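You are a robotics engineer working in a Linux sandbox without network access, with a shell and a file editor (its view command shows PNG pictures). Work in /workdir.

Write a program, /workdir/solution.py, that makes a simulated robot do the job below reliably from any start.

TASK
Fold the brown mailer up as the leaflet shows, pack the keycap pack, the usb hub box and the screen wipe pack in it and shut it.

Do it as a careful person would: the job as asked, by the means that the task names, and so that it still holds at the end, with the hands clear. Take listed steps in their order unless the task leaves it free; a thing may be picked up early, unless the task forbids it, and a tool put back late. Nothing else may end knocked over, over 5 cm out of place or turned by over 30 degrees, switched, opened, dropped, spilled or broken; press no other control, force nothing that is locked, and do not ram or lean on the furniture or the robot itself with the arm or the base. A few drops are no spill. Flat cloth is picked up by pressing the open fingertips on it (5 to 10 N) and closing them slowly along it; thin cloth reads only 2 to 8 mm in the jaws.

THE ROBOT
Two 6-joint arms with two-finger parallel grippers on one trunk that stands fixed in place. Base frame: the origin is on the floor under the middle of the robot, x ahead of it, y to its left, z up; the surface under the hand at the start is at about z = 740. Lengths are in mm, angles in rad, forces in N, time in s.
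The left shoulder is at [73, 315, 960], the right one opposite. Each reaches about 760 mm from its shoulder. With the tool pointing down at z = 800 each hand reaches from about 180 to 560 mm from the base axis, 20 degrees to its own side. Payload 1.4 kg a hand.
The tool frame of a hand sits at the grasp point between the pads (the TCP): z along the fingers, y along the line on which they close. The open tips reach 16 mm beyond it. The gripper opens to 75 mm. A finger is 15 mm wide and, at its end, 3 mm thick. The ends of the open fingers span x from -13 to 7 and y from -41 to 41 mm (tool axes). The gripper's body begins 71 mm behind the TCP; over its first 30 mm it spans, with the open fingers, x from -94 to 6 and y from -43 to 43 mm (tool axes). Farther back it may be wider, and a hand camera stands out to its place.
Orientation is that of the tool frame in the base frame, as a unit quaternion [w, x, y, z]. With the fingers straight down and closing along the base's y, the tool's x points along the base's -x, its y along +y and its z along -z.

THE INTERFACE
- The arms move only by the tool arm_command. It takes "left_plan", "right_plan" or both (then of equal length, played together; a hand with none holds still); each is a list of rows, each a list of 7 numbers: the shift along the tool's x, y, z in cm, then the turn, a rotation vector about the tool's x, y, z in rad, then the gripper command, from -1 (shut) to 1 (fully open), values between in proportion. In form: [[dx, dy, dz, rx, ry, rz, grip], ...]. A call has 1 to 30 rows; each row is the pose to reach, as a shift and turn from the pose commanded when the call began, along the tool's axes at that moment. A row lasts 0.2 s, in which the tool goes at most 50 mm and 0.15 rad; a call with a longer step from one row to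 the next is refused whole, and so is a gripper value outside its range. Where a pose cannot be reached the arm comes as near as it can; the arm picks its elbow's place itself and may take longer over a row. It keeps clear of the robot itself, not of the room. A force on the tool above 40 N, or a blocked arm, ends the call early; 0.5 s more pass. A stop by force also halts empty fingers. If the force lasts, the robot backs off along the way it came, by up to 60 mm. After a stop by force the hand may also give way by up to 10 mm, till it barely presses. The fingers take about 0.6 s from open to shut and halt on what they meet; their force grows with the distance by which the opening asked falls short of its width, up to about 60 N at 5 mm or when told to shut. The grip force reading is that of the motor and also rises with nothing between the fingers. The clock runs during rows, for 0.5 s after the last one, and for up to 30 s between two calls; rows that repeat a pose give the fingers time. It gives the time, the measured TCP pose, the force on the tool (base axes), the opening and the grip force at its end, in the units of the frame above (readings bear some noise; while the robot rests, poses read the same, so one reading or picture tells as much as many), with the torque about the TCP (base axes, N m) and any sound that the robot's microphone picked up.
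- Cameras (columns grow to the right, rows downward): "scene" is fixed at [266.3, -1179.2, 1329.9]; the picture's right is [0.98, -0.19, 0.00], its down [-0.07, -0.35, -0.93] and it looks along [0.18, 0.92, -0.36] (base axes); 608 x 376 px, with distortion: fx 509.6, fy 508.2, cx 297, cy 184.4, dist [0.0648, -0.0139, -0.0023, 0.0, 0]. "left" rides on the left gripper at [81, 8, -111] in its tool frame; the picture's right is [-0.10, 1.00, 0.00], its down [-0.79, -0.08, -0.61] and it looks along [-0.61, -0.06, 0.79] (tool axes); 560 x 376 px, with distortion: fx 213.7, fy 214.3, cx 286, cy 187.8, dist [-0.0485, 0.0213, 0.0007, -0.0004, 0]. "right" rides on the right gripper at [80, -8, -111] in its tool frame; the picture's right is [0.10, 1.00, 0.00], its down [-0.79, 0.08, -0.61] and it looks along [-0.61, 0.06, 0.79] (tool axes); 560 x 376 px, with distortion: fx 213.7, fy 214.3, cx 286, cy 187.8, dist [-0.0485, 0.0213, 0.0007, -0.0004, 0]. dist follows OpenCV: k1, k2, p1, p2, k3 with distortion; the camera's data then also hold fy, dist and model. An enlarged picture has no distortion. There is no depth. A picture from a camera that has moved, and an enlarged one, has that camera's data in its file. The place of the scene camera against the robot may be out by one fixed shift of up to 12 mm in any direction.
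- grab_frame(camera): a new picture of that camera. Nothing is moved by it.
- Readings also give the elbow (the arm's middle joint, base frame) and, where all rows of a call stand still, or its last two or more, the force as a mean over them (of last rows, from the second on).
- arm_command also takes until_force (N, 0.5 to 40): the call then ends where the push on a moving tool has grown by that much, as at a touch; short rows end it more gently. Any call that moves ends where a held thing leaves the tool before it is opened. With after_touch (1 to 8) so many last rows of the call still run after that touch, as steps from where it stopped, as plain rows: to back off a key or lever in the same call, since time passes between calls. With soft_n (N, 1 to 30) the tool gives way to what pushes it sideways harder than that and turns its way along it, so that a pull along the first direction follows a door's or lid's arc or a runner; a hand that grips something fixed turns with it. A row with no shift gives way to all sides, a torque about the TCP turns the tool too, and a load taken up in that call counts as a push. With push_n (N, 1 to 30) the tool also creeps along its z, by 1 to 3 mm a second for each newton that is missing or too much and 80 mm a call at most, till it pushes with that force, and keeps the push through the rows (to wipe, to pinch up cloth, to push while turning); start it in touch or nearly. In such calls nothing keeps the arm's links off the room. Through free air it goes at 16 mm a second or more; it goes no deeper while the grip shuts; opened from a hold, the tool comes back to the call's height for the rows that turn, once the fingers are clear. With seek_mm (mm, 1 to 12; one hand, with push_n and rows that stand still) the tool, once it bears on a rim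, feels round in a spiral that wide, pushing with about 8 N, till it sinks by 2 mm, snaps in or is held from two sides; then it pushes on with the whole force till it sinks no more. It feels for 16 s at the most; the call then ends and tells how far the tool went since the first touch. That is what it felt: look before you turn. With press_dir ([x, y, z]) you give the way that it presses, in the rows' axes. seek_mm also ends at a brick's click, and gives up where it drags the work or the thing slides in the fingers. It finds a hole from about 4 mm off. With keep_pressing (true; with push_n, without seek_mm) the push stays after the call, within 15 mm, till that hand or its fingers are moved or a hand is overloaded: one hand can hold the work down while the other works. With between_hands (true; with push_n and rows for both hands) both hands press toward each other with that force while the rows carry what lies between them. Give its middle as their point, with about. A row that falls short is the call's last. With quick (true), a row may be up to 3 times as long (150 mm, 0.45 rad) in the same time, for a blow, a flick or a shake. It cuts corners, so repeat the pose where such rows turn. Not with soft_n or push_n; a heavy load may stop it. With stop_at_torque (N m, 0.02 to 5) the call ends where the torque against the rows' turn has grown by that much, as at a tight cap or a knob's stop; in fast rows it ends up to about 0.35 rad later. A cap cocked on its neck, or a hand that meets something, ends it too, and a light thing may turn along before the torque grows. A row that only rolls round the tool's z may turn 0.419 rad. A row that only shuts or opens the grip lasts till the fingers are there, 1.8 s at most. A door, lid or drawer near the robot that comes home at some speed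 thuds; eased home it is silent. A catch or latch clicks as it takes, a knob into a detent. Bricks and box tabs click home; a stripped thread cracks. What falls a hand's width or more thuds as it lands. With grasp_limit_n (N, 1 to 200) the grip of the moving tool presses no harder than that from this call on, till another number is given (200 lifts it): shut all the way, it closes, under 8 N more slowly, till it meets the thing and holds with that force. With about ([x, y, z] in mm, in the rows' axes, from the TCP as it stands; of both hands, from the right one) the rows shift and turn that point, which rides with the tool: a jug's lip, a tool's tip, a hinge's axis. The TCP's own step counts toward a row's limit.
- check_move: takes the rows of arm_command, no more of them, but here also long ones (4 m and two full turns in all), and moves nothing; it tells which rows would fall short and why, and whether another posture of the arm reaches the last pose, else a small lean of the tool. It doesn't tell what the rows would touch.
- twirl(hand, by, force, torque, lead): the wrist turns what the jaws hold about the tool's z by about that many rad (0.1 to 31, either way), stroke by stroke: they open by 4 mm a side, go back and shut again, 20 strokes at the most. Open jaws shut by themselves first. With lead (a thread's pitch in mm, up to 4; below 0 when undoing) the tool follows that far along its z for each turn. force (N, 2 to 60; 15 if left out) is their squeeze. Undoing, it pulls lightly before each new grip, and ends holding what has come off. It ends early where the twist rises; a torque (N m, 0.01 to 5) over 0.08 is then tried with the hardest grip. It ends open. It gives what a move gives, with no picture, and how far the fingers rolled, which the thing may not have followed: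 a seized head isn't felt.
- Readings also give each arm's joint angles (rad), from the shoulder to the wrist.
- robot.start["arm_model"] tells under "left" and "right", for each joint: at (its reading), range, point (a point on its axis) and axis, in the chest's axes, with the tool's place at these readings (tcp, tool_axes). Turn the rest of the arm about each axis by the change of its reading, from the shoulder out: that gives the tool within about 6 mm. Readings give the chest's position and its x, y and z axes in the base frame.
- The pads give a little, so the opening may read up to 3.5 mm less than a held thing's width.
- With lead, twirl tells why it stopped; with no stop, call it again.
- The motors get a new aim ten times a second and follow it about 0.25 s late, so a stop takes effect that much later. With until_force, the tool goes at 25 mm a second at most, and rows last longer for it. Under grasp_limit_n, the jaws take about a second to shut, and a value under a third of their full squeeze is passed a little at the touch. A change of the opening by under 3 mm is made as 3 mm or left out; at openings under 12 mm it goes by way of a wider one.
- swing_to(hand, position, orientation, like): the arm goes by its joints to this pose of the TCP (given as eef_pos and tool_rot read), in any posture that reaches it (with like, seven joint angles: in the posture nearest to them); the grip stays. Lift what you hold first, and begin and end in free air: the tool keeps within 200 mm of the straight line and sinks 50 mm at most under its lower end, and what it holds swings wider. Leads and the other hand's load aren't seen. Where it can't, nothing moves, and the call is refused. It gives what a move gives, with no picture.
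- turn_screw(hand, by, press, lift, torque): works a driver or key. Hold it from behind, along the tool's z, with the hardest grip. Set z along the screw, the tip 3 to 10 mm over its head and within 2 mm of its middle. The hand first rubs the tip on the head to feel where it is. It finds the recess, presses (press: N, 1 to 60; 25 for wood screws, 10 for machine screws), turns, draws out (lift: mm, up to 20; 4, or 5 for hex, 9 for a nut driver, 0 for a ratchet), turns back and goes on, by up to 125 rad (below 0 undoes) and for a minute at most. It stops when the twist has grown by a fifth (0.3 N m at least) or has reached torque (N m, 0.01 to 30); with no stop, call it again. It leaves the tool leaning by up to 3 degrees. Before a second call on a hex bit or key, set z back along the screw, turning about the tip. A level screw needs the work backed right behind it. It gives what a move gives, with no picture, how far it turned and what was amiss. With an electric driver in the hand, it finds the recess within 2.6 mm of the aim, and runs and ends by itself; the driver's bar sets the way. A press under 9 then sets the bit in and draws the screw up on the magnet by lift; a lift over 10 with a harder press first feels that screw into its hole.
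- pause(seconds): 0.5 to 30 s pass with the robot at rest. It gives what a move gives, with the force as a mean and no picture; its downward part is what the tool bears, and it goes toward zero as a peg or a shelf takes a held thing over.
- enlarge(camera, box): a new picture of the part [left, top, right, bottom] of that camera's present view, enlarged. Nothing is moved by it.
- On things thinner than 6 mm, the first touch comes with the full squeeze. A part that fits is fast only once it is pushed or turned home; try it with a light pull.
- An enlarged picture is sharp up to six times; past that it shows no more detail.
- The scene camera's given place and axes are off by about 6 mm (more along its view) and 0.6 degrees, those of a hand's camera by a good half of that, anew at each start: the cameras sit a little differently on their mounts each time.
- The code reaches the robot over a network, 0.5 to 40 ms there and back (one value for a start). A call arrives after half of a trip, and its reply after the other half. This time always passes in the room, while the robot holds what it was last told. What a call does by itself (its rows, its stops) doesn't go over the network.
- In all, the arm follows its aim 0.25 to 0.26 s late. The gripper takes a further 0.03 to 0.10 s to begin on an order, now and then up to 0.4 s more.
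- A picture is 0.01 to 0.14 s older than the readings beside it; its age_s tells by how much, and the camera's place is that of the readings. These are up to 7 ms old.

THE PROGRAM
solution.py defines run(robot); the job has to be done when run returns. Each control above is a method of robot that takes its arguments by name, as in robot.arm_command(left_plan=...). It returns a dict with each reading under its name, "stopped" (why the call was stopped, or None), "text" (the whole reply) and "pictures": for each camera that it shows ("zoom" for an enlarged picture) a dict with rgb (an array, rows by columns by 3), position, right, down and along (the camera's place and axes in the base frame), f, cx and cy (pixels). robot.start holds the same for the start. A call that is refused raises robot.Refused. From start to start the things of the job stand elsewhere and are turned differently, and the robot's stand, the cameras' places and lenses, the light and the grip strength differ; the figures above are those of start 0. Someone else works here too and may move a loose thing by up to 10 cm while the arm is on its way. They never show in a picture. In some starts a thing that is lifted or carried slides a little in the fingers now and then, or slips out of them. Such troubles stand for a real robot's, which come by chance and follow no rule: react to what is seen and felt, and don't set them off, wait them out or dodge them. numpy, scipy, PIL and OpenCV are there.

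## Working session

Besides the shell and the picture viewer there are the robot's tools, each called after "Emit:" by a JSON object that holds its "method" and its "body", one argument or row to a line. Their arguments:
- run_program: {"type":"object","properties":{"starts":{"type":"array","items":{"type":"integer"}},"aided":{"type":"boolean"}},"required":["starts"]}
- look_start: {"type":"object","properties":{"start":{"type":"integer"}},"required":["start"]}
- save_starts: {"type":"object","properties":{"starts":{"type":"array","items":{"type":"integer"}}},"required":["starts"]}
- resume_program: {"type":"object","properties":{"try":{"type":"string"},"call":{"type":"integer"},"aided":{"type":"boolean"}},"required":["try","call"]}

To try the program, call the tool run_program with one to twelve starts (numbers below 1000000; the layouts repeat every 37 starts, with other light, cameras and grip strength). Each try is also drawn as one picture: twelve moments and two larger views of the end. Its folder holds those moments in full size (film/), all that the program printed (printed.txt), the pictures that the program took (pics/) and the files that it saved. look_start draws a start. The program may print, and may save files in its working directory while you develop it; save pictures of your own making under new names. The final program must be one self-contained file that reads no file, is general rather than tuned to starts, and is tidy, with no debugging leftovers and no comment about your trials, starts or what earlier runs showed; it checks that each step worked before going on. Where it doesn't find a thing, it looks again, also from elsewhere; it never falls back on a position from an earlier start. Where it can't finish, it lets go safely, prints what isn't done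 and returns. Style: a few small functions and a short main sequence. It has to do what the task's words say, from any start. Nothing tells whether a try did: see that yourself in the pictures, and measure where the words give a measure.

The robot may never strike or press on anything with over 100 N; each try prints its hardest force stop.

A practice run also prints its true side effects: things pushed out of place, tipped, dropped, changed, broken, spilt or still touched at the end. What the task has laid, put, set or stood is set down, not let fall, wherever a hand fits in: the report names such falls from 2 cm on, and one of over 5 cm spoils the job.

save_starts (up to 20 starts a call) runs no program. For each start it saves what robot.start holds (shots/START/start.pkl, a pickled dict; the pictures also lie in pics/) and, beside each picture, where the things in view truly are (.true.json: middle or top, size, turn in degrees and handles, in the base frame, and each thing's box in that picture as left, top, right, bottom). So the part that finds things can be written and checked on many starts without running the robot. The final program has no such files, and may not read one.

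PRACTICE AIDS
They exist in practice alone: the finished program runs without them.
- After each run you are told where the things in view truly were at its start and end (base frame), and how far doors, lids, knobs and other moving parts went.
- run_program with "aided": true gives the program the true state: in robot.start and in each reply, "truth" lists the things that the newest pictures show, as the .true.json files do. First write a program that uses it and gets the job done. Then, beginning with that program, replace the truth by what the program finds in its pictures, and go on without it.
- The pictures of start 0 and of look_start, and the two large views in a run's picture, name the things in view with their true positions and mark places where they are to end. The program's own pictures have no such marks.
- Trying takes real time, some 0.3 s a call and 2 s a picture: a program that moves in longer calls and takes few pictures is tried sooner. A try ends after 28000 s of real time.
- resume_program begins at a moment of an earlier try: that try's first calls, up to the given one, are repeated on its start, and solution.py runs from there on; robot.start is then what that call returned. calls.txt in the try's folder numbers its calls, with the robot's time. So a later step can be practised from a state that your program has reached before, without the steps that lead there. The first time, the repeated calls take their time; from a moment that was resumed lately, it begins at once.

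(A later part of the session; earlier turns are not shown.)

```bash
cd /workdir && cat src/core.py src/job.py
```

```text
"""Folds a roll-end mailer, packs three things in it and shuts it.

Places on the mailer are given in its own frame: u from the middle of its base toward the lid, v to the side, z up (mm).
Angles of creases and of the tool are in degrees. The joints are soft, so a push is made by commanding them past the
touch. Mostly one hand holds the mailer while the other works; `steps` at the end lists the job.
"""
import copy
import re
from contextlib import contextmanager, suppress
from itertools import product

import cv2
import numpy as np
from scipy.ndimage import map_coordinates
from scipy.optimize import least_squares
from scipy.spatial.transform import Rotation

TABLE = 740.0
CARD = 3.0
LEFT, RIGHT = 1, -1


class Trouble(Exception):
    """A step could not be done."""


# ---------------------------------------------------------------- geometry

def sin(degrees):
    return np.sin(np.radians(degrees))


def cos(degrees):
    return np.cos(np.radians(degrees))


def rotation(vector):
    return cv2.Rodrigues(np.array(vector, float))[0]


def rotvec(matrix):
    return Rotation.from_matrix(matrix).as_rotvec()


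def about_z(degrees):
    return rotation([0, 0, np.radians(degrees)])


def unit(v):
    return v / np.linalg.norm(v, axis=-1, keepdims=True)


# -------------------------------------------------------------------- arms

LINKS = np.array([[20, 0, 0], [0, 0, 264], [245, 0, 60], [74, 0, 0], [0, 0, 0], [166.3, 0, -44]])
JOINT_AXES = (2, 1, 1, 1, 2, 0)
LOWER = np.array([-2.58, -1.535, -1.535, -1.535, -1.535, -2.059])
UPPER = np.array([2.58, 2.059, 1.483, 1.535, 1.535, 2.059])
FLANGE = np.array([[0, 0, 1.0], [0, 1, 0], [-1, 0, 0]])
STIFFNESS = np.array([80, 80, 80, 10, 10, 10.0])  # N m / rad
FRICTION = np.array([7.7, 11.5, 18, 21, 18, 15]) / 1000  # rad by which a joint trails its command
LOAD_FRICTION = np.array([0, 2, 0, 7, 0, 0]) / 1000  # and for each N m that it bears
SAG = np.array([0, 4, 1, 1, 0, 0]) / 1000
TIP = 16.0
CAMERA = np.array([90, 0, -122])  # the back of a hand's camera in the tool frame
HULL = np.array([CAMERA + (0, 20, 0), CAMERA - (0, 20, 0), *product((6, -94), (-45, 45), (-71, -120))])
TRUNK = 180.0  # how far ahead a hand's hull must stay to clear the robot's own platform
# Mean and spread (mm, mrad) of the terms by which a hand differs from its readings, as in error_terms.
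ERROR_PRIOR = np.array([
    (-2, 8), (0, 8), (-7, 4), (0, 35), (12, 30), (0, 35),  # joint zeros
    (-3, .2), (-1.6, .5), (-.5, .2), (-2.7, 1.4), (-2.2, 1.7), (-2.8, 2.7),  # backlash
    (-1.3, 1), (0, 1.3), (6.7, 1), (3.2, 1), (0, 1), (-.6, 1),  # joint scales
    (1.5, .3), (0, .3), (6.4, 1.5), (6.7, 1.8), (1.7, .1), (1.7, .1),  # bending and play under weight
    (0, 12), (-1, 10), (-2.7, 2), (0, 3), (-15.5, 7),  # seat of the shoulder
    (-1.8, .3), (0, .3), (-1.4, .5), (0, 2.5), (-2, 1),  # seat of the hand
    (-2.5, .1), (-2.7, .1), (-.8, .1)])  # link lengths


def chain(side, q):
    """The tool's place and axes, and each joint's place and axis."""
    p, R, points, axes = np.array([60, 300.0 * side, 960]), np.eye(3), [], []
    for angle, axis, link in zip(q, JOINT_AXES, LINKS):
        points.append(p)
        axes.append(R[:, axis])
        R = R @ rotation(np.eye(3)[axis] * angle)
        p = p + R @ link
    return p, R @ FLANGE, np.array(points), np.array(axes)


def solve_joints(side, p, R):
    """Joint angles for a tool pose; the arm is left stretched where it cannot reach."""
    wrist = p - 166.3 * R[:, 2] - 44 * R[:, 0] - [60, 300 * side, 960]
    pan = np.arctan2(wrist[1], wrist[0])
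    M = rotation([0, 0, -pan]) @ R @ FLANGE.T
    pitch = np.pi / 2 - np.arctan2(M[0, 0], -M[2, 0])
    r, z = np.hypot(*wrist[:2]) - 20 - 74 * np.cos(pitch), wrist[2] + 74 * np.sin(pitch)
    upper, fore = np.linalg.norm(LINKS[1:3], axis=1)
    span = np.clip(np.hypot(r, z), 20, upper + fore - .1)
    shoulder = np.arctan2(r, z) - np.arccos((upper ** 2 + span ** 2 - fore ** 2) / (2 * upper * span))
    elbow = np.arctan2(245, -60) - np.arccos((upper ** 2 + fore ** 2 - span ** 2) / (2 * upper * fore))
    return np.array([pan, shoulder, elbow, pitch - shoulder - elbow,
                     np.arcsin(np.clip(M[1, 0], -1, 1)), np.arctan2(-M[1, 2], M[1, 1])])


def joint_room(q):
    """How far the posture is from a joint's limit or a stretched elbow."""
    return min((q - LOWER).min(), (UPPER - q).min(), q[2] + 1.1)


def statics(side, q):
    """The tool's Jacobian, and the torque of the arm's own weight at each joint."""
    p, R, P, axes = chain(side, q)
    centres = [*(P[1:4] + P[2:5]) / 2, P[4] + 20 * R[:, 2], P[4] + 75 * R[:, 2]]
    weight = np.zeros(6)
    for n, (centre, mass) in enumerate(zip(centres, (1.47, .98, .47, .4, .55)), 2):
        arm = centre - P[:n]
        weight[:n] += mass * 9.81e-3 * (arm[:, 0] * axes[:n, 1] - arm[:, 1] * axes[:n, 0])
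    return np.vstack([np.cross(axes, p - P).T, axes.T]), weight


def error_terms(side, q, drive):
    """Shift and turn of the true hand for one unit of each term of ERROR_PRIOR."""
    p, R, P, _ = chain(side, q)
    J, weight = statics(side, q)
    J, one, none = J / 1000, np.eye(3), np.zeros((3, 3))
    return np.hstack([
        J, J * drive, J * q, (J * weight)[:, 1:5], (J * np.tanh(weight / .05))[:, 3:5],
        np.vstack([one, none]), np.vstack([np.cross(one, p - P[0]).T, one])[:, :2] / 1000,
        np.vstack([R, none]), np.vstack([none, R])[:, :2] / 1000,
        np.vstack([unit(P[2:5] - P[1:4]).T, none])])


def attitude(side, yaw, pitch, roll, tilt=0):
    """Tool axes: camera turned outward by yaw; wrist leant to the camera by pitch, sideways by roll, to the robot by tilt."""
    lean = rotation(np.radians([-side * roll, 0, 0])) @ rotation(np.radians([0, -pitch, 0]))
    return rotation(np.radians([0, -tilt, 0])) @ about_z(-side * yaw) @ lean @ np.diag([-1.0, 1, -1])


class Aim:
    """Where a hand is to be: the middle of its fingertips, its axes, its opening, and the force and torque it exerts."""

    def __init__(self, tip, axes, width=0.0, push=(0, 0, 0), twist=(0, 0, 0)):
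        self.axes, self.width = axes, width
        self.tip, self.push, self.twist = np.array([tip, push, twist], float)

    def but(self, shift=(0, 0, 0), width=None, push=(0, 0, 0)):
        return Aim(self.tip + shift, self.axes, self.width if width is None else width, push)

    def toward(self, other, share):
        turn = rotation(rotvec(other.axes @ self.axes.T) * share)
        return Aim(self.tip + (other.tip - self.tip) * share, turn @ self.axes,
                   self.width + (other.width - self.width) * share, self.push + (other.push - self.push) * share,
                   self.twist + (other.twist - self.twist) * share)

    def way_to(self, other):
        return [self.toward(other, share) for share in np.linspace(.2, 1, 5)]

    def camera(self):
        return self.tip + self.axes @ (CAMERA - (0, 0, TIP))

    def rows_to(self, other, step):
        turn = np.linalg.norm(rotvec(other.axes @ self.axes.T))
        return int(np.ceil(max(1, np.linalg.norm(other.tip - self.tip) / step, turn / (.1 if step < 15 else .2))))


class Arm:
    """One arm: what it was told, where it truly is, and how to command it past its friction."""

    def __init__(self, side, reading):
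        self.side, self.name = side, "left" if side == LEFT else "right"
        self.terms, self.load, self.clicked = ERROR_PRIOR[:, 0], None, False
        self.read(reading)
        self.restart(self.q, self.width)

    def read(self, reading):
        w, x, y, z = reading[self.name + "_tool_rot"]
        axes = Rotation.from_quat([x, y, z, w]).as_matrix()
        self.q = solve_joints(self.side, np.array(reading[self.name + "_eef_pos"]), axes)
        self.width = reading[self.name + "_width"]

    def restart(self, command, width):
        self.command, self.sent, self.wanted, self.drive = command, command, self.q, np.zeros(6)
        self.aim, self.trim = Aim(self.tip(), self.pose()[1], width), np.zeros(3)

    def present_terms(self):
        drive = np.clip((self.command - self.q) / (FRICTION + [0, .018, 0, .004, 0, 0]), -1, 1)
        return error_terms(self.side, self.q, drive)

    def pose(self):
        p, R = chain(self.side, self.q)[:2]
        error = self.present_terms() @ self.terms
        return p + error[:3], rotation(error[3:]) @ R

    def tip(self):
        p, R = self.pose()
        return p + TIP * R[:, 2]

    def joints(self, aim, drive=0):
        p = aim.tip - TIP * aim.axes[:, 2]
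        q = solve_joints(self.side, p, aim.axes)
        for _ in range(2):
            error = error_terms(self.side, q, drive) @ self.terms
            q = solve_joints(self.side, p - error[:3], rotation(-error[3:]) @ aim.axes)
        return q

    def reaches(self, *aims):
        for q in map(self.joints, aims):
            p, R = chain(self.side, q)[:2]
            if joint_room(q) < .08 or p[0] + (HULL @ R[0]).min() < TRUNK:
                return False
        return True

    def bearing(self, point):
        """The yaw at which a tool at this point has its camera toward the shoulder."""
        return np.degrees(np.arctan2(300 - point[1] * self.side, point[0] - 60))

    def eased(self, aim):
        """The aim, with the tool turned to point away from the shoulder as little as is needed to reach it."""
        easy = Aim(aim.tip, attitude(self.side, self.bearing(aim.tip), 55, 0), aim.width, aim.push)
        for share in np.arange(0, .33, .02):
            if joint_room(self.joints(aim.toward(easy, share))) > .05:
                return aim.toward(easy, share)
        raise Trouble(f"the {self.name} arm does not reach")

    def advance(self, aim):
        """Takes the next aim of a path and gives the joint angles and the opening to command for it."""
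        q = self.joints(aim.but(self.trim))
        self.drive = np.clip(self.drive + (q - self.wanted) / .003, -1, 1)
        J, weight = statics(self.side, q)
        lead = FRICTION + LOAD_FRICTION * abs(weight) - self.terms[6:12] / 1000
        command = q + self.drive * lead - SAG + J.T @ np.r_[aim.push, aim.twist] / 1000 / STIFFNESS
        self.aim, self.wanted, self.command = aim, q, np.clip(command, LOWER + .01, UPPER - .01)
        return self.command, aim.width

    def rows(self, commands):
        """The rows for these joint angles and openings, from the pose that was sent last."""
        p0, R0 = chain(self.side, self.sent)[:2]
        rows = []
        for q, width in commands:
            p, R = chain(self.side, q)[:2]
            grip = min(width / 37.5 - 1, 1) if width > 6 else -1
            rows.append([float(v) for v in (*R0.T @ (p - p0) / 10, *rotvec(R0.T @ R), grip)])
        return rows


class Body:
    """Both arms."""

    def __init__(self, robot, arms):
        self.robot, self.arms = robot, arms

    def take(self, reply):
        for arm in self.arms:
            arm.read(reply)
        return reply

    def wait(self, seconds):
        self.take(self.robot.pause(seconds=seconds))

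    def go(self, ways, step=8, **options):
        """Leads each arm through its aims in straight lines, at `step` mm a row."""
        paths = {arm: [arm.aim] for arm in ways}
        for aims in zip(*(map(arm.eased, way) for arm, way in ways.items())):
            count = max(path[-1].rows_to(aim, step) for path, aim in zip(paths.values(), aims))
            for path, aim in zip(paths.values(), aims):
                path += [path[-1].toward(aim, k / count) for k in range(1, count + 1)]
        self.play({arm: [arm.advance(aim) for aim in path[1:]] for arm, path in paths.items()}, options)

    def travel(self, ways):
        """A quick move through free air that eases off at its end."""
        eased = {}
        for arm, (*before, last) in ways.items():
            arm.trim = np.zeros(3)
            eased[arm] = before + [[arm.aim, *before][-1].toward(last, share) for share in (.8, .92, .98, 1)]
        self.go(eased, 30)

    def follow(self, ways, step=6, most=12, repeats=0):
        """Like go, but after each aim makes up for what the hands fell short by, up to `most` mm."""
        for aims in zip(*ways.values()):
            for _ in range(1 + repeats):
                self.go({arm: [aim] for arm, aim in zip(ways, aims)}, step)
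                misses = [arm.aim.tip - arm.tip() for arm in ways]
                for arm, miss in zip(ways, misses):
                    arm.trim = np.clip(arm.trim + .7 * miss, -most, most)
                if np.abs(misses).max() < 2:
                    break

    def play(self, commands, options):
        """Sends the commands. A stop for card that slid off a finger is no reason not to go on."""
        stops, done, count = 0, 0, max(map(len, commands.values()))
        while done < count:
            parts = {arm: commands.get(arm, [(arm.command, arm.aim.width)] * count)[done:done + 30]
                     for arm in self.arms if arm in commands or arm.sent is not arm.command}
            plans = {arm.name + "_plan": arm.rows(part) for arm, part in parts.items()}
            reply = self.take(self.robot.arm_command(quick=True, **plans, **options))
            options = {}
            for arm, part in parts.items():
                arm.sent = part[-1][0]
                arm.clicked |= arm in commands and "click" in reply["text"]
            if not reply["stopped"] and "out of reach" not in reply["text"]:
                done += 30
                continue
            for arm in self.arms:
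                if reply["stopped"] or (arm.name + " hand out of reach" in reply["text"] and not arm.aim.push.any()):
                    arm.sent = arm.q
            slid = re.search(r"row (\d+).*left the tool", reply["stopped"] or "")
            if not slid or stops > 8 or any(arm.load for arm in commands):
                raise Trouble(reply["stopped"] or "a move fell short")
            stops, done = stops + 1, done + int(slid[1]) - 1


# ------------------------------------------------------- hands and eyes

LOOKOUT = (-30, 150, 200), (75, 35, 0)
FRONT_LOOKOUT = (-75, 70, 190), (20, 35, 0)
LOW_LOOKOUT = (-20, 180, 130), (85, 50, 0)
REST = (20, 300, 180), (0, 15, 0)
BENCH = Thing(360, 0, 0)  # where both hands reach best


class Hand(Arm):
    """An arm with its camera, led in the frame of the mailer."""

    def __init__(self, job, side, reading):
        super().__init__(side, reading)
        self.job, self.greys, self.mount = job, [], None

    @property
    def other(self):
        return self.job.hand(-self.side)

    def at(self, point, angles, width=0, push=(0, 0, 0), finger=0, frame=None):
        """An aim with v counted toward the hand's own side; `finger` puts one fingertip at the point."""
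        frame, own = frame or self.job.mailer, np.array([1, self.side, 1])
        axes = frame.axes @ attitude(self.side, *angles)
        return Aim(frame.world(own * point) - finger * self.side * width / 2 * axes[:, 1], axes, width,
                   frame.axes @ (own * push))

    def above(self, aim, height):
< truncated lines 340-370 >
...axes = p + R @ self.mount[0], R @ self.mount[1]
        return view

    def lean_wall(self, angle, moves=3):
        """Shifts the hand that pinches the front wall till that leans outward by this angle."""
        for _ in range(moves):
            miss = np.degrees(self.side * self.pose()[1][2, 1]) - angle
            if abs(miss) > .7:
                self.trim[0] += np.clip(miss, -6, 6)
                self.go(*[self.aim] * 2)

    @contextmanager
    def holding(self, point, angles, push, opening=0, width=0, aside=0):
        """Holds the mailer down while the other hand, which first looks where it then stands, works on it."""
        hold, self.job.holder = self.at(point, angles, width, push), self
        near = hold.but(aside * self.job.mailer.axes[:, 0], opening)
        self.travel(near.but((0, 0, 50)))
        self.follow(near.but((0, 0, 25)), near.but((0, 0, 8)), step=10, most=5)
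        self.go(near, *[hold.but()] * 4)
        if opening > width:
            if self.width < 1:
                raise Trouble("the fingers missed the wall")
            self.job.mailer.put(*self.job.site)
            hold = self.at(point, angles, width, push)
            self.go(hold.but(), step=4)
        self.go(*[hold.but(push=(0, 0, push[2] * share)) for share in (.4, 1)], hold)
        if opening > width:
            self.lean_wall(1.5, 1)
        if not self.other.load:
            self.other.look()
        if max(np.linalg.norm(self.at(point, angles).tip - hold.tip), hold.tip[2] - self.tip()[2]) > 15:
            raise Trouble("the mailer moved")
        yield
        self.go(*[hold.but()] * 2, *[hold.but(width=opening)] * 3, hold.but((0, 0, 50), opening), step=10)
        self.job.holder = None


class Job(Body):
    """The hands, and the things as they were last seen."""

    def __init__(self, robot):
        super().__init__(robot, [Hand(self, side, robot.start) for side in (LEFT, RIGHT)])
        self.mailer, self.unsure, self.holder = Mailer(), [], None
        self.packs = [Pack("screen wipe pack", "blue", 75, 50, 16), Pack("usb hub box", "green", 90, 40, 18),
                      Pack("keycap pack", "yellow", 70, 45, 18)]

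    def hand(self, side):
        return self.arms[int(side < 0)]

    def search(self, *things):
        """Finds the things anywhere on the table, looking from one place after another."""
        for place in (((-90, 280, 220), (10, 15, 0)), ((-60, 160, 220), (50, 15, 0)), ((-80, 430, 220), (-10, 5, 0)),
                      ((30, 300, 200), (0, 25, 0)), ((-80, 260, 210), (0, 0, 0)), ((20, 470, 200), (-25, 20, 0))):
            self.travel({hand: [hand.at(*place, 75, frame=BENCH)] for hand in self.arms})
            views = [hand.view() for hand in self.arms]
            things = [thing for thing in things if not locate(thing, views)]
            if things:
                views = [View(self.robot.grab_frame(camera="scene")["pictures"]["scene"])]
                things = [thing for thing in things if not locate(thing, views)]
            if not things:
                return
        raise Trouble(f"the {things[0].name} is not to be seen")

    def look(self, *creases, hands=(), place=LOOKOUT):
        """Looks at the mailer and at these creases of it; gives the views."""
        frame = Thing(*np.clip(self.mailer.place, (290, -40, -8), (420, 130, 12)))
        ways = {hand: [hand.at(*place, frame=frame)] for hand in hands or self.arms}
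        if any(np.linalg.norm(hand.aim.tip - aim.tip) > 25 for hand, (aim,) in ways.items()):
            self.travel(ways)
        views = [hand.view() for hand in ways]
        fit_mailer(self.mailer, views, creases)
        return views


# ------------------------------------------------------------- the survey

class Sighting:
    """How the flat blank lies as seen from a hand's camera, with that hand's readings at the time."""
    MIDDLE = (50, 0, 0)

    def __init__(self, hand, blank):
        view, middle, scale = hand.view(), blank.world(self.MIDDLE), np.repeat([1, .01], 3)
        faces = [face - middle for face in blank.faces()]
        fit = Fit([view], "brown", lambda x: [middle + x[:3] + face @ rotation(x[3:] * scale[3:]).T for face in faces],
                  np.zeros(6), np.repeat([40, 10], 3))
        shift, turn = np.split(fit.refine((4, 4, 3, 3, 2, 2, 1, 1, 1)) * scale, 2)
        self.middle, self.axes = view.axes.T @ (middle + shift - view.eye), view.axes.T @ rotation(turn) @ blank.axes
        self.hand, self.reading, self.terms = hand, chain(hand.side, hand.q)[:2], hand.present_terms()
        self.weights = np.linalg.inv(np.linalg.cholesky(fit.covariance + np.diag(np.repeat([.6, .25], 3)) ** 2)) / scale
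        self.is_clear = fit.agreement() > .9

    def misfit(self, blank):
        (p, R), (eye, axes), (shift, turn) = self.reading, self.hand.mount, np.split(self.terms @ self.hand.terms, 2)
        R = rotation(turn) @ R
        return self.weights @ np.r_[p + shift + R @ (eye + axes @ self.middle) - blank.world(self.MIDDLE),
                                    rotvec(R @ axes @ self.axes @ blank.axes.T)]


def calibrate(job, sightings):
    """Sets the blank's place and the hands' error terms so that they explain the sightings; gives the misfit that is left."""
    def misfit(x):
        job.mailer.put(*first + x[:3] * (100, 100, 20))
        for hand, part in zip(job.arms, np.split(x[3:], 2)):
            hand.terms = ERROR_PRIOR[:, 0] + ERROR_PRIOR[:, 1] * part
        return np.concatenate([x, *(each.misfit(job.mailer) for each in sightings)])
    first = job.mailer.place
    return np.square(misfit(least_squares(misfit, np.zeros(3 + 2 * len(ERROR_PRIOR)), method="lm", ftol=1e-3).x)).mean()


def survey(job):
    """Finds the things, and lets each hand learn on the flat blank where it truly is."""
    job.search(job.mailer)
    sightings = []
    for place in (((-20, 190, 200), (45, 15, 0)), ((20, 230, 130), (90, 25, 0)), ((-70, 130, 130), (0, 20, 15)),
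                  ((30, 150, 110), (110, 10, -10)), LOOKOUT):
        job.travel({hand: [hand.at(*place, 75, frame=BENCH)] for hand in job.arms})
        sightings += [Sighting(hand, job.mailer) for hand in job.arms]
        if calibrate(job, [each for each in sightings if each.is_clear]) > 2.5:
            raise Trouble("the views of the mailer do not agree")
    views = job.look()
    x, y, turn = job.mailer.place
    job.table_edge, job.table_middle = table_edge(views, min(x - 60, 370)), y
    job.site = np.array([max(390, job.table_edge + 68), 0, 0])
    job.first_site = np.clip((np.vstack(job.mailer.faces())[:, 0].max() - 290, y, turn),
                             (max(292, job.table_edge + 58), 0, 0), (max(360, job.table_edge + 58), 130, 20))
    job.search(*job.packs)


# ------------------------------------------------------------ making room

def slide(job, thing, goal, presses):
    """Slides a thing to a place under the fingertips; `presses` gives each hand's point on it and its axes."""
    def aim(point, axes, share, lift=0, force=0, drag=0.0):
        way = thing.moved(goal).world(point) - thing.world(point)
        return Aim(thing.moved(thing.place + (goal - thing.place) * share).world(point) + (0, 0, lift), axes, 0,
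                   force * (drag * way / (np.linalg.norm(way) + 3) - (0, 0, 1)))

    def ways(*stages):
        return {hand: [aim(*press, *stage) for stage in stages] for hand, press in presses.items()}
    end = 1.15  # the fingertips slip a little
    job.travel(ways((0, 50)))
    job.follow(ways((0, 20), (0, 8)), step=12, most=5)
    job.go(ways((0,), (0, 0, 4), *[(0, 0, 7)] * 2, *[(share, 0, 7, .5) for share in (*np.linspace(0, 1, 6), end, end)]), 6)
    job.go(ways((end, 0, 7), (end,), (end, 40)))
    thing.put(*goal)


def press_on_blank(hand, goal):
    """A point on the hand's side of the blank, and tool axes, that the hand reaches all the way to the goal."""
    mailer = hand.job.mailer
    for u, v, yaw, tilt in ((-20, 125, 80, 0), (-20, 125, 50, 10), (-40, 90, 50, 10), (30, 110, 85, 0), (40, 90, 90, -10),
                            (90, 110, 85, 0)):
        point, axes = (u, v * hand.side, 6), attitude(hand.side, yaw, 26, 0, tilt)
        if hand.reaches(*[Aim(mailer.moved(place).world(point) + (dx, 0, 30), axes)
                          for place in (mailer.place, goal) for dx in (-20, 20)]):
            return point, axes
    raise Trouble("the mailer is out of reach")


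def place_mailer(job, goal):
    """Slides the mailer till it is seen to stand at the goal."""
    job.look()
    for slack in np.outer((1, 1, 1, 1.5, 2, 2), (14, 14, 5)):
        if (abs(goal - job.mailer.place) < slack).all():
            return
        slide(job, job.mailer, goal, {hand: press_on_blank(hand, goal) for hand in job.arms})
        job.look()
    raise Trouble("the mailer does not slide")


# ---------------------------------------------------------------- the packs

GRIP_HEIGHT = 10
BESIDE_BOX = 135  # how far to the side fingers and camera are clear of the folded box
PACKING_PITCHES = (33, 38, 27, 44)  # with which a hand gets in under the open lid


def others(job, pack):
    return [other for other in job.packs if other.name != pack.name]


def grasps(hand, pack, pitches=PACKING_PITCHES):
    """The pitches and turns at which the hand can take the pack, clear of the other things; the best first."""
    fingers = pack.world([(0, -40, 0), (0, 40, 0)])
    if any((abs(other.local(fingers)) < other.size / 2 + 12).all(1).any() for other in others(hand.job, pack)):
        return []
    found = []
    for pitch, turn in product(pitches, pack.place[2] + np.array([0, 180])):
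        aim = hand.at((0, 0, 7), (0, pitch, 0), frame=Thing(*pack.place[:2], turn))
        by_box = pitches == PACKING_PITCHES and min(abs(y) for _, y, _ in (aim.camera(), *fingers)) < BESIDE_BOX
        if not by_box and hand.reaches(aim, aim.but((0, 0, 70))):
            found.append((pitch, turn))
    return found


def inspect(hand, pack, aim):
    """Looks at the pack from an aim above it; tells whether it lies where it was thought to."""
    before = pack.place
    if np.linalg.norm(aim.camera() - hand.aim.camera()) > 90:
        high = hand.above(aim, 70)
        hand.travel(hand.above(hand.aim, max(0, high.tip[2] - hand.aim.tip[2])))
        if not hand.reaches(*hand.aim.way_to(high)):
            hand.rest()
        hand.travel(high)
    hand.travel(aim)
    if not locate(pack, [hand.view()]):
        hand.job.search(pack)
    pack.put(*pack.place[:2], before[2] + (pack.place[2] - before[2] + 90) % 180 - 90)
    return np.linalg.norm(pack.place - before) < 15


def draw_clear(hand, pack):
    """Slides a pack that cannot be taken where it lies toward the middle of the hand's reach and away from the others."""
    def drawback(way):
        gap = min(np.linalg.norm(pack.centre + way * share - other.centre) for other in others(job, pack) for share in (.5, 1))
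        return np.linalg.norm(pack.centre + way - handy) + 4 * max(0, 110 - gap)
    job = hand.job
    handy = max(400, job.table_edge + 90), 340 * hand.side, TABLE
    ways = [about_z(turn) @ (80, 0, 0) for turn in range(0, 360, 20)]
    way = min((way for way in ways if way[0] > min(0, job.table_edge + 70 - pack.place[0])), key=drawback)
    for tilt, yaw, pitch in product((0, -15, -30), (hand.bearing(pack.centre), 45, 90, -90), range(25, 60, 5)):
        aim = Aim(pack.world((0, 0, 70)), attitude(hand.side, yaw, pitch, 0, tilt))
        if abs(aim.camera()[1]) > BESIDE_BOX and hand.reaches(aim, aim.but((0, 0, -55) - .2 * way), aim.but(1.15 * way)):
            break
    else:
        raise Trouble(f"the {pack.name} is out of reach")
    if inspect(hand, pack, aim):
        slide(job, pack, pack.place + way, {hand: ((0, 0, pack.size[2] + 3), aim.axes)})


def take(job, pack, pitches):
    """Grips the pack across its width; gives the hand and its pitch."""
    for _ in range(10):
        hand = job.hand(pack.place[1])
        if not grasps(hand, pack, pitches):
            draw_clear(hand, pack)
            continue
        pitch, turn = grasps(hand, pack, pitches)[0]
        pack.put(*pack.place[:2], turn)
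        if all(inspect(hand, pack, hand.at((0, 0, z), (0, pitch, 0), 75, frame=pack)) for z in (70, 32)):
            aim = hand.at((0, 0, GRIP_HEIGHT), (0, pitch, 0), 75, frame=pack)
            hand.follow(aim.but((0, 0, 15)), aim.but((0, 0, 5)), aim, most=6)
            hand.go(*[aim.but(width=0)] * 7, grasp_limit_n=15)
            job.wait(1.5)
            if abs(hand.width - pack.size[1] + 1) > 4:
                break
            hand.load, hand.grasp = pack, aim
            return hand, pitch
    raise Trouble(f"the {pack.name} was not gripped")


def release(hand, play):
    """Opens the fingers by `play` more than the held pack is wide."""
    pack, hand.load = hand.load, None
    if hand.width < pack.size[1] - 6:
        raise Trouble(f"the {pack.name} slipped")
    hand.go(*[hand.aim.but(width=pack.size[1] + play)] * 3, grasp_limit_n=200)


def is_clear(job, pack, margin):
    """Whether the pack lies clear of all that the mailer and the fingers sweep while it is slid and folded."""
    places = [*np.linspace(job.mailer.place, job.first_site, 5), *np.linspace(job.first_site, job.site, 5)]
    swept = [face for place in places for face in Mailer(*place).faces()]
    swept += [Thing(*job.first_site).world((275, 120, 0)), *Thing(*job.site).world([(0, 275, 0), (0, -275, 0)])]
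    return np.linalg.norm(np.vstack(swept) - pack.centre, axis=1).min() > pack.size[0] / 2 + margin


def free_spots(job, hand, pack):
    """Places on the table, the nearest first, where the pack would be out of the way and easy to take."""
    spots = [pack.moved((x, y, np.degrees(np.arctan2(y - 300 * hand.side, x - 60)) - hand.side * slant))
             for x in np.arange(max(280, job.table_edge + 55), 560, 20) for y in hand.side * np.arange(260, 560, 20)
             for slant in (10, 60) if abs(y - job.table_middle) < 500]
    for spot in sorted(spots, key=lambda spot: np.linalg.norm(spot.centre - pack.centre)):
        gap = min(np.linalg.norm(spot.centre - other.centre) for other in others(job, pack))
        if gap > 130 and is_clear(job, spot, 45) and len(grasps(hand, spot)) > 2:
            yield spot


def make_room(job, pack):
    """Sets the pack down elsewhere if it is in the way or lies badly for packing."""
    if is_clear(job, pack, 35) and len(grasps(job.hand(pack.place[1]), pack)) > 1:
        return
    hand, pitch = take(job, pack, (25, 33, 15, 42, 5, -5, -15, -25))
    lifted = hand.aim.but((0, 0, 30))
    for spot in free_spots(job, hand, pack):
        aim = hand.at((0, 0, GRIP_HEIGHT + 1), (0, pitch, 0), frame=spot)
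        if hand.reaches(*lifted.way_to(aim)):
            hand.go(lifted, aim.but((0, 0, 30)), step=14)
            hand.follow(aim.but((0, 0, 8)), aim)
            pack.put(*spot.place)
            break
    release(hand, 20)
    hand.travel(hand.above(hand.aim, 120))
```

```bash
cd /workdir && sed -n 25,65p src/job.py; sed -n 1,290p src/steps.py
```

```text
        frame, own = frame or self.job.mailer, np.array([1, self.side, 1])
        axes = frame.axes @ attitude(self.side, *angles)
        return Aim(frame.world(own * point) - finger * self.side * width / 2 * axes[:, 1], axes, width,
                   frame.axes @ (own * push))

    def above(self, aim, height):
        """An aim that high over the given one, drawn in as far as is needed to reach it."""
        easy = self.at(*REST, aim.width, frame=BENCH)
        return next(filter(self.reaches, (aim.but((0, 0, height)).toward(easy, k / 10) for k in range(10))), easy)

    def go(self, *aims, step=8, **options):
        self.job.go({self: aims}, step, **options)

    def travel(self, *aims):
        self.job.travel({self: aims})

    def follow(self, *aims, **options):
        self.job.follow({self: aims}, **options)

    def check_free(self):
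        if np.linalg.norm(self.tip() - self.aim.tip) > 22:
            raise Trouble(f"the {self.name} hand is held back")

    def rest(self):
        self.travel(self.at(*REST, frame=BENCH))

    def look(self, *creases, place=LOOKOUT):
        self.job.look(*creases, hands=[self], place=place)

    def view(self):
        """A new picture. The first few with open fingers, laid over each other, also tell how the camera is mounted."""
        self.job.wait(1)
        view, (p, R) = View(self.job.robot.grab_frame(camera=self.name)["pictures"][self.name]), self.pose()
        if self.width > 70 and len(self.greys) < 6:
            self.greys.append(view.grey)
            self.mount = fit_mount(view, np.mean(self.greys, 0), *chain(self.side, self.q)[:2], self.width)
        view.eye, view.axes = p + R @ self.mount[0], R @ self.mount[1]
        return view

    def lean_wall(self, angle, moves=3):
        """Shifts the hand that pinches the front wall till that leans outward by this angle."""


# ------------------------------------------------------------------ folding

SPRING_BACK = .58  # the share of its deepest fold that a crease keeps, about
EARS = ("back ear", 1), ("front ear", -1)
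DWELL = 12  # seconds for which a fold is held so that it sets
# v, z, roll, opening and push of the inner finger as it takes a side wall over and down
RAISE_PATH = (120, 100, 32, 75, -1, 0), (80, 104, 30, 75, -1, -.5)
ROLL_PATH = ((53, 90, 30, 75, -1, -1.5), (42, 70, 22, 66, 0, -2),
             (46, 45, 8, 54, 1, -1.5), (50, 25, 3, 48, 1, 0), (58, 15, 0, 40, 0, 0), (70, 15, 0, 27, 0, 0), (80, 16, 0, 16, 0, 0))
# angles of the lid and of its tuck flap, and the push on the flap and along it, as the lid comes down
SHUT_PATH = ((5, 90, 3.3, 0, 40), (16, 93, 3.3, .5), (27, 96, 3.3, .8), (38, 102, 3.3, 1.4), (49, 108, 3.3, 1.9),
             (57, 109, 3.3, 1.9), (63, 109, 3, 1.9), (69, 106, 2.5, 1.9))


def overfold(hand, crease, fold, least, first, most, place=LOOKOUT):
    """Folds a crease farther and farther past its place till it springs back to no less than `least`."""
    folds, top, hand.job.unsure = hand.job.mailer.folds, first, [crease]
    for _ in range(4):
        if folds[crease] >= least:
            return
        fold(top)
        folds[crease] = SPRING_BACK * top
        hand.look(crease, place=place)
        if folds[crease] < .4 * top:
            break
        top = min(most, top * (least + 3) / folds[crease])
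    if folds[crease] < least - 4:
        raise Trouble(f"the {crease} crease stays at {folds[crease]:.0f} degrees")


def at_back(hand, angle, bend=1.0, inward=1.0, out=0):
    """The open fingers astride the lid's wing, the far one behind it, as the back wall stands at this angle."""
    def by_angle(*values):
        return np.interp(angle, (10, 40, 80, 100, 125, 155), values)
    lean, along = by_angle(-2, 8, 20, 15, 5, 5), angle + 4 * bend
    slope, overlap = max(lean, angle + 7 * bend - 90), min(16, 70 * sin(min(hand.job.mailer.folds["back"], 90)) - 4)
    edge = folded(("wing", LEFT), (216.3 + out, 100 + .37 * out, 0), 4 * bend, 7 * bend, angle)
    edge += overlap * np.array([sin(slope), 0, -cos(slope)])
    point = edge + (folded("lid", (152, 79, -2), 7, angle) - edge) * by_angle(0, 0, 0, 0, 1, 1)
    inward, onward = by_angle(5, 3, 1.5, 1.5, 1, 0) * inward, by_angle(1.5, 1.5, 1.2, 1.2, 1.8, 4.5) * bend
    du, dz = arc_push(along, inward, onward)
    return hand.at(point, (by_angle(62, 65, 85, 95, 107, 107), by_angle(36, 36, 42, 48, 56, 56), -lean), 70,
                   (du, -inward * by_angle(.37, .2, 0, 0, 0, 0), dz), 1)


def arc_push(angle, inward, onward):
    """Level and upward part of a push toward the hinge of a panel at this angle and around it."""
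    return -inward * cos(angle) - onward * sin(angle), onward * cos(angle) - inward * sin(angle)


def pry(hand, at_edge, inward, onward, top):
    """Lifts a flat panel by a finger pad pressed on its edge, and holds it up so that it then stays off the table."""
    hand.travel(at_edge(0, 0, 0, 10).but((0, 0, 25)))
    hand.go(at_edge(0, 0, 0, 8), at_edge(0, 0, -3, 8), step=5)
    hand.trim[2] = (hand.tip() - hand.aim.tip)[2]
    hand.go(at_edge(0, 0, -.5, 8), at_edge(0, 2, -1, 0), *[at_edge(0, 4, -1, 0)] * 2, step=5)
    way = unit(hand.aim.push * (1, 1, 0))
    hand.trim += way * np.clip((hand.tip() - hand.aim.tip) @ way, 0, 8)
    hand.go(*[at_edge(0, *push, 0) for push in ((1.5, -4), (1.5, -4), (inward, -4), (inward, -2), (inward, 0))])
    hand.go(*[at_edge(angle, inward, onward * min(1, angle / 12), 0) for angle in np.linspace(2, top, 8)], step=4)
    hand.job.wait(8)
    hand.go(at_edge(.75 * top, inward, onward, 0), at_edge(.55 * top, inward / 2, 0, 0), at_edge(.5 * top, 0, 0, 0),
            at_edge(.5 * top, 0, 0, 18), step=5)


def lift_back(hand):
    """Pries the lid, and the back wall with it, off the table by the edge of its wing."""
    def at_edge(angle, inward, onward, out, pitch=None):
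        bend = min(.65 * angle, 10)
        edge = folded(("wing", LEFT), (216.3 + out, 100 + .37 * out, 0), .6 * bend, bend, angle) + (0, 0, 3)
        du, dz = arc_push(angle + bend / 2, inward, onward)
        return hand.at(edge, (66, pitch or least_pitch, 5, min(angle + bend, 32)), 66, (du, -.37 * inward, dz), 1)
    least_pitch = next((pitch for pitch in (26, 30, 34) if hand.reaches(at_edge(0, 0, 0, 10, pitch).but((0, 0, 25)))), 38)
    pry(hand, at_edge, 5, 1.2, 42)
    hand.job.mailer.folds["back"] = 18
    hand.look("back")


def push_back(hand, top):
    """Takes the lid's wing between the open fingers and pushes the back wall up to this angle."""
    rest = hand.job.mailer.folds["back"]
    hand.travel(at_back(hand, .88 * rest, 0, 0, 30).but((0, 0, 40 * cos(rest))))
    hand.go(at_back(hand, .88 * rest, 0, 0, 20), at_back(hand, .88 * rest, 0, 0), *[at_back(hand, rest, 0)] * 2,
            *[at_back(hand, angle) for angle in np.linspace(rest + 10, top, 10)], step=9)


def fold_back(hand, top):
    """Folds the back wall to this angle, lets the crease set and eases it back."""
    push_back(hand, top)
    hand.follow(*[at_back(hand, top)] * 3, most=10)
    hand.job.wait(DWELL)
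    hand.trim[:] = 0
    hand.go(*[at_back(hand, angle) for angle in np.linspace(top, .72 * top, 6)], at_back(hand, .6 * top, .3, 0),
            at_back(hand, .5 * top, 0, 0, 5), at_back(hand, .5 * top, 0, 0, 40), step=10)


def raise_back(job):
    """Raises the back wall half way, so that the lid is clear of the table."""
    hand, folds = job.hand(LEFT), job.mailer.folds
    place_mailer(job, job.first_site)
    with hand.other.holding((max(-5, 303 - job.mailer.place[0]), 35, 6), (90, 28, -12), (2, 0, -20)):
        if folds["back"] < 5:
            lift_back(hand)
        if folds["back"] < 5:
            raise Trouble("the lid did not come off the table")
        overfold(hand, "back", lambda top: fold_back(hand, top), 33, 72, 74)


def stand_back(job):
    """Folds the back wall till it stays upright."""
    hand = job.hand(LEFT)
    place_mailer(job, np.minimum(job.site, (job.mailer.place[0], 0, 0)))
    with hand.other.holding((0, 178, 6), (90, 35, 0), (0, 0, -20), 70, 70):
        overfold(hand, "back", lambda top: fold_back(hand, top), 82, 149, 153)


def at_front(hand, angle, inward, onward, out, overlap):
    """The open fingers astride the front wall's edge, the near one `overlap` behind it."""
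    lean = np.interp(angle, (100, 140), (-10, -18))
    slope, (du, dz) = max(lean, angle - 90), arc_push(angle, inward, onward)
    point = folded("front", (-119 - out, 42, 0), angle) - overlap * np.array([sin(slope), 0, cos(slope)])
    return hand.at(point, (90, np.interp(angle, (20, 90), (25, 38)), lean), 36, (-du, 0, dz), -1)


def tip_up(hand):
    """Lifts the blank by its upright lid while the front wall is held flat, which bends that wall's crease."""
    def on_wing(rise, pull=0.0):
        return hand.at((113 * cos(rise) - 48, 96, 120 + 113 * sin(rise)), (90, 45, 0), 0, (0, 0, pull))
    push_back(hand, 80)
    hand.go(*[on_wing(9)] * 4, *[on_wing(rise, 3) for rise in range(12, 65, 4)], step=9)
    hand.job.wait(8)
    hand.go(on_wing(45, 2), on_wing(35, 1), on_wing(25))
    hand.go(*[at_back(hand, angle, bend, 0, out).but(hand.job.mailer.axes @ (-8, 0, 38))
              for angle, bend, out in ((80, .5, 0), (65, 0, 0), (60, 0, 5), (60, 0, 45))])
    hand.job.mailer.folds.update(front=20, back=42)


def fold_front(hand, top):
    """Folds the front wall to this angle, lets the crease set and eases it back."""
    def at_wall(angle, inward=1, onward=1.0, out=0):
        return at_front(hand, angle, inward * np.interp(angle, (20, 60, 100), (7, 2, 0)),
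                        onward * np.interp(angle, (20, 125, 150), (4, 3.5, 7)), out, min(12, 62 * sin(rest) - 3))
    rest = hand.job.mailer.folds["front"]
    hand.travel(at_front(hand, rest, 0, 0, 16, 0).but((0, 0, 15)))
    hand.go(at_wall(rest, 0, 0, 10), at_wall(rest, 0, 0), at_wall(rest, 1, 0), at_wall(rest, 1, .25), step=5)
    hand.go(*[at_wall(angle) for angle in np.linspace(rest + 10, top, 12)], step=4)
    hand.job.wait(DWELL)
    hand.go(*[at_wall(angle, 0, .25) for angle in np.linspace(top, .6 * top, 6)],
            at_wall(.48 * top, 0, 0, 2), at_wall(.5 * top, 0, 0, 35), step=6)


def stand_front(job):
    """Folds the front wall till it stays upright."""
    hand, folds = job.hand(RIGHT), job.mailer.folds
    place_mailer(job, np.array([max(365, job.table_edge + 100), 0, 0]))
    if folds["front"] < 12:
        with hand.holding((-71, 15, 6), (90, 22, -7), (0, 0, -22)):
            tip_up(hand.other)
        hand.look("front", "back")
    if folds["front"] < 12:
        raise Trouble("the front wall did not come off the table")
    with hand.other.holding((22, 25, 6), (75, 30, 22), (-5, 0, -22)):
        overfold(hand, "front", lambda top: fold_front(hand, top), 79, 141, 144)


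def holding_front(hand):
    """Holds the mailer by pinching its front wall."""
    hand.look()
    return hand.holding((-56.5, 52, 43), (90, 35, 0), (0, 0, -18), 44, aside=-58 * cos(hand.job.mailer.folds["front"]))


def holding_side(hand):
    """Holds the box by pressing on its finished side wall."""
    return hand.holding((-10, 91.5, 70), (0, 20, 33), (0, 0, -14))


def fold_ear(hand, name, end):
    """Sweeps an ear inward with the shut fingers; `end` is 1 at the back and -1 at the front."""
    def at_ear(angle, reach=37, z=None):
        point = (end * (57.5 - reach * sin(angle) + 5 * cos(angle)), 90 + reach * cos(angle) + 5 * sin(angle),
                 z or np.interp(angle, (50, 110), (25, 33)))
        return hand.at(point, (11, np.interp(angle, (10, 100), (10, 50)), 41) if end > 0 else (90, 50, 0))
    hand.travel(at_ear(50, 75, 100), *[at_ear(angle, 75, 45) for angle in (50, 10, -35)])
    hand.follow(*map(at_ear, np.linspace(-35, 151 + 7 * end, 12)))
    hand.check_free()
    hand.job.wait(DWELL)
    hand.go(*map(at_ear, (125, 105, 85, 60)), at_ear(50, 75, 50), at_ear(50, 75, 100), step=10)
    hand.job.mailer.folds[name, hand.side] = 85


def fold_ears(job, side):
    """Folds both ears of one side in."""
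    hand, folds = job.hand(side), job.mailer.folds
    job.unsure = [(name, side) for name, _ in EARS]
    with holding_front(hand.other):
        for name, end in EARS:
            if folds[name, side] < 45:
                fold_ear(hand, name, end)
        hand.look(*job.unsure)
        if min(map(folds.get, job.unsure)) < 45:
            raise Trouble("an ear still sticks out")


def lean_lid(hand):
    """Pinches the lid, stands the back wall upright and leans the lid back, so that the side walls pass its wings."""
    def at_lid(lid, back, width=0, v=84, pull=0.0):
        return hand.at(folded("lid", (148, v, 1.5), lid, back), (90, 62, 0, lid + back - 90), width, (-pull, 0, 0))
    rest = [hand.job.mailer.folds[name] for name in ("lid", "back")]
    hand.travel(at_lid(*rest, 40, 175).but((-30, 0, 40)), at_lid(*rest, 40, 155))
    hand.follow(at_lid(*rest, 40, 135), at_lid(*rest, 40), step=10)
    hand.go(*[at_lid(*rest)] * 3)
    hand.follow(at_lid(rest[0], 92, pull=1), at_lid(-10, 92, pull=2.5), at_lid(-27, 92, pull=3), step=4, most=8)
    hand.job.wait(4)
    hand.go(at_lid(-18, 92, pull=2), at_lid(-9, 92, pull=.5), *[at_lid(-9, 90, 30)] * 3, at_lid(-9, 90, 30, 160))
    hand.look("back", "lid")


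def tip_sideways(hand):
    """Rolls the box by its front wall onto the far side wall, which bends that wall's crease."""
    def rolled(angle):
        turn = rotation(np.radians(angle) * hand.side * hand.job.mailer.axes[:, 0])
        return Aim(hinge + turn @ (hold.tip - hinge) + (0, hand.side * angle, 0), turn @ hold.axes, 0, (0, 0, -1))
    hold, hinge = hand.aim, hand.job.mailer.world((0, -93.3 * hand.side, 0))
    hand.other.rest()
    hand.go(*map(rolled, np.linspace(0, 47, 11)))
    hand.job.wait(8)
    hand.go(*map(rolled, np.linspace(47, 4, 10)))
    hand.follow(rolled(2), rolled(0), most=5)
    hand.go(rolled(0).toward(hold, .4), hold)


def raise_side(hand):
    """Gets the shut fingers under the side wall's edge and lifts it half way."""
    def edge(angle):
        return folded(("inner", LEFT), (-5, 224.5, 0), folds["inner", hand.side], folds["top", hand.side], angle)

    def under_edge(angle, inward=1, onward=1, out=0):
        point = edge(angle) + (0, 3 + out, 0) - min(18, edge(rest)[2] - 5) * np.array([0, cos(63), sin(63)])
        return hand.at(point, (0, 35, 38), 0, (0, *arc_push(angle, inward, onward)))
    folds = hand.job.mailer.folds
    rest = folds["outer", hand.side]
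    if edge(rest)[2] < 15:
        raise Trouble("the side wall did not come off the table")
    hand.travel(under_edge(rest + 10, 0, 0, 30).but((0, 0, 20)))
    hand.follow(under_edge(rest, 0, 0, 20), under_edge(rest, 0, 0, 5), under_edge(rest, 0, 0), most=8)
    hand.go(*[under_edge(angle) for angle in np.linspace(rest, 45, 3)], step=5)
    hand.trim[:] = 0


def roll_side(hand):
    """Rolls the side wall up, over the ears and down into the box."""
    def aims(*path):
        return [hand.at((np.interp(z, (25, 88), (11, 2)), v, z), (0, 43, roll), width, (0, *push), -1)
                for v, z, roll, width, *push in path]
    folds = hand.job.mailer.folds
    if folds["top", hand.side] + folds["inner", hand.side] < 40:
        raise_side(hand)
    else:
        hand.travel(*aims((170, 110, 32, 75, 0, 0)))
    for path in (RAISE_PATH, ROLL_PATH):
        hand.go(*aims(*path), step=5)
        hand.check_free()


def latch_side(hand):
    """Presses on the double wall with the palm while the fingers close it, so that its tabs drop into their slots."""
    def astride(z, width, force=0):
        aim = hand.at((22, 89.8 - max(0, width - 10) / 4, z), (0, 44, 0), width, (0, 0, -force))
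        aim.twist = np.cross(aim.push, 63 * aim.axes[:, 2])
        return aim

    def press(force, width=15, then=15):
        hand.go(*[astride(23, 15)] * 3, *[astride(19, width)] * 4,
                *[astride(15, width, share * force) for share in np.linspace(0, 1, 9)], step=4)
        hand.go(*[astride(15, then, share * force) for share in (1, 1, 1, 1, 1, .7, .3, 0, 0)])
    for tries in range(8):
        if not hand.clicked and not hand.other.clicked:
            hand.other.lean_wall(3 + .4 * tries)  # else the top of the double wall lands on the front wall's edge
        if not hand.clicked:
            press(17 + .6 * tries, *((9.6, 9.6) if tries % 2 else (15, 8)))
            press(18)
    if not hand.clicked:
        raise Trouble("the tabs did not click")
    press(20)
    hand.go(astride(24, 30), astride(40, 30), astride(85, 30).but((-19, 0, 0)), astride(100, 30).but((-19, 40 * hand.side, 0)))


def fold_side(job, side):
```

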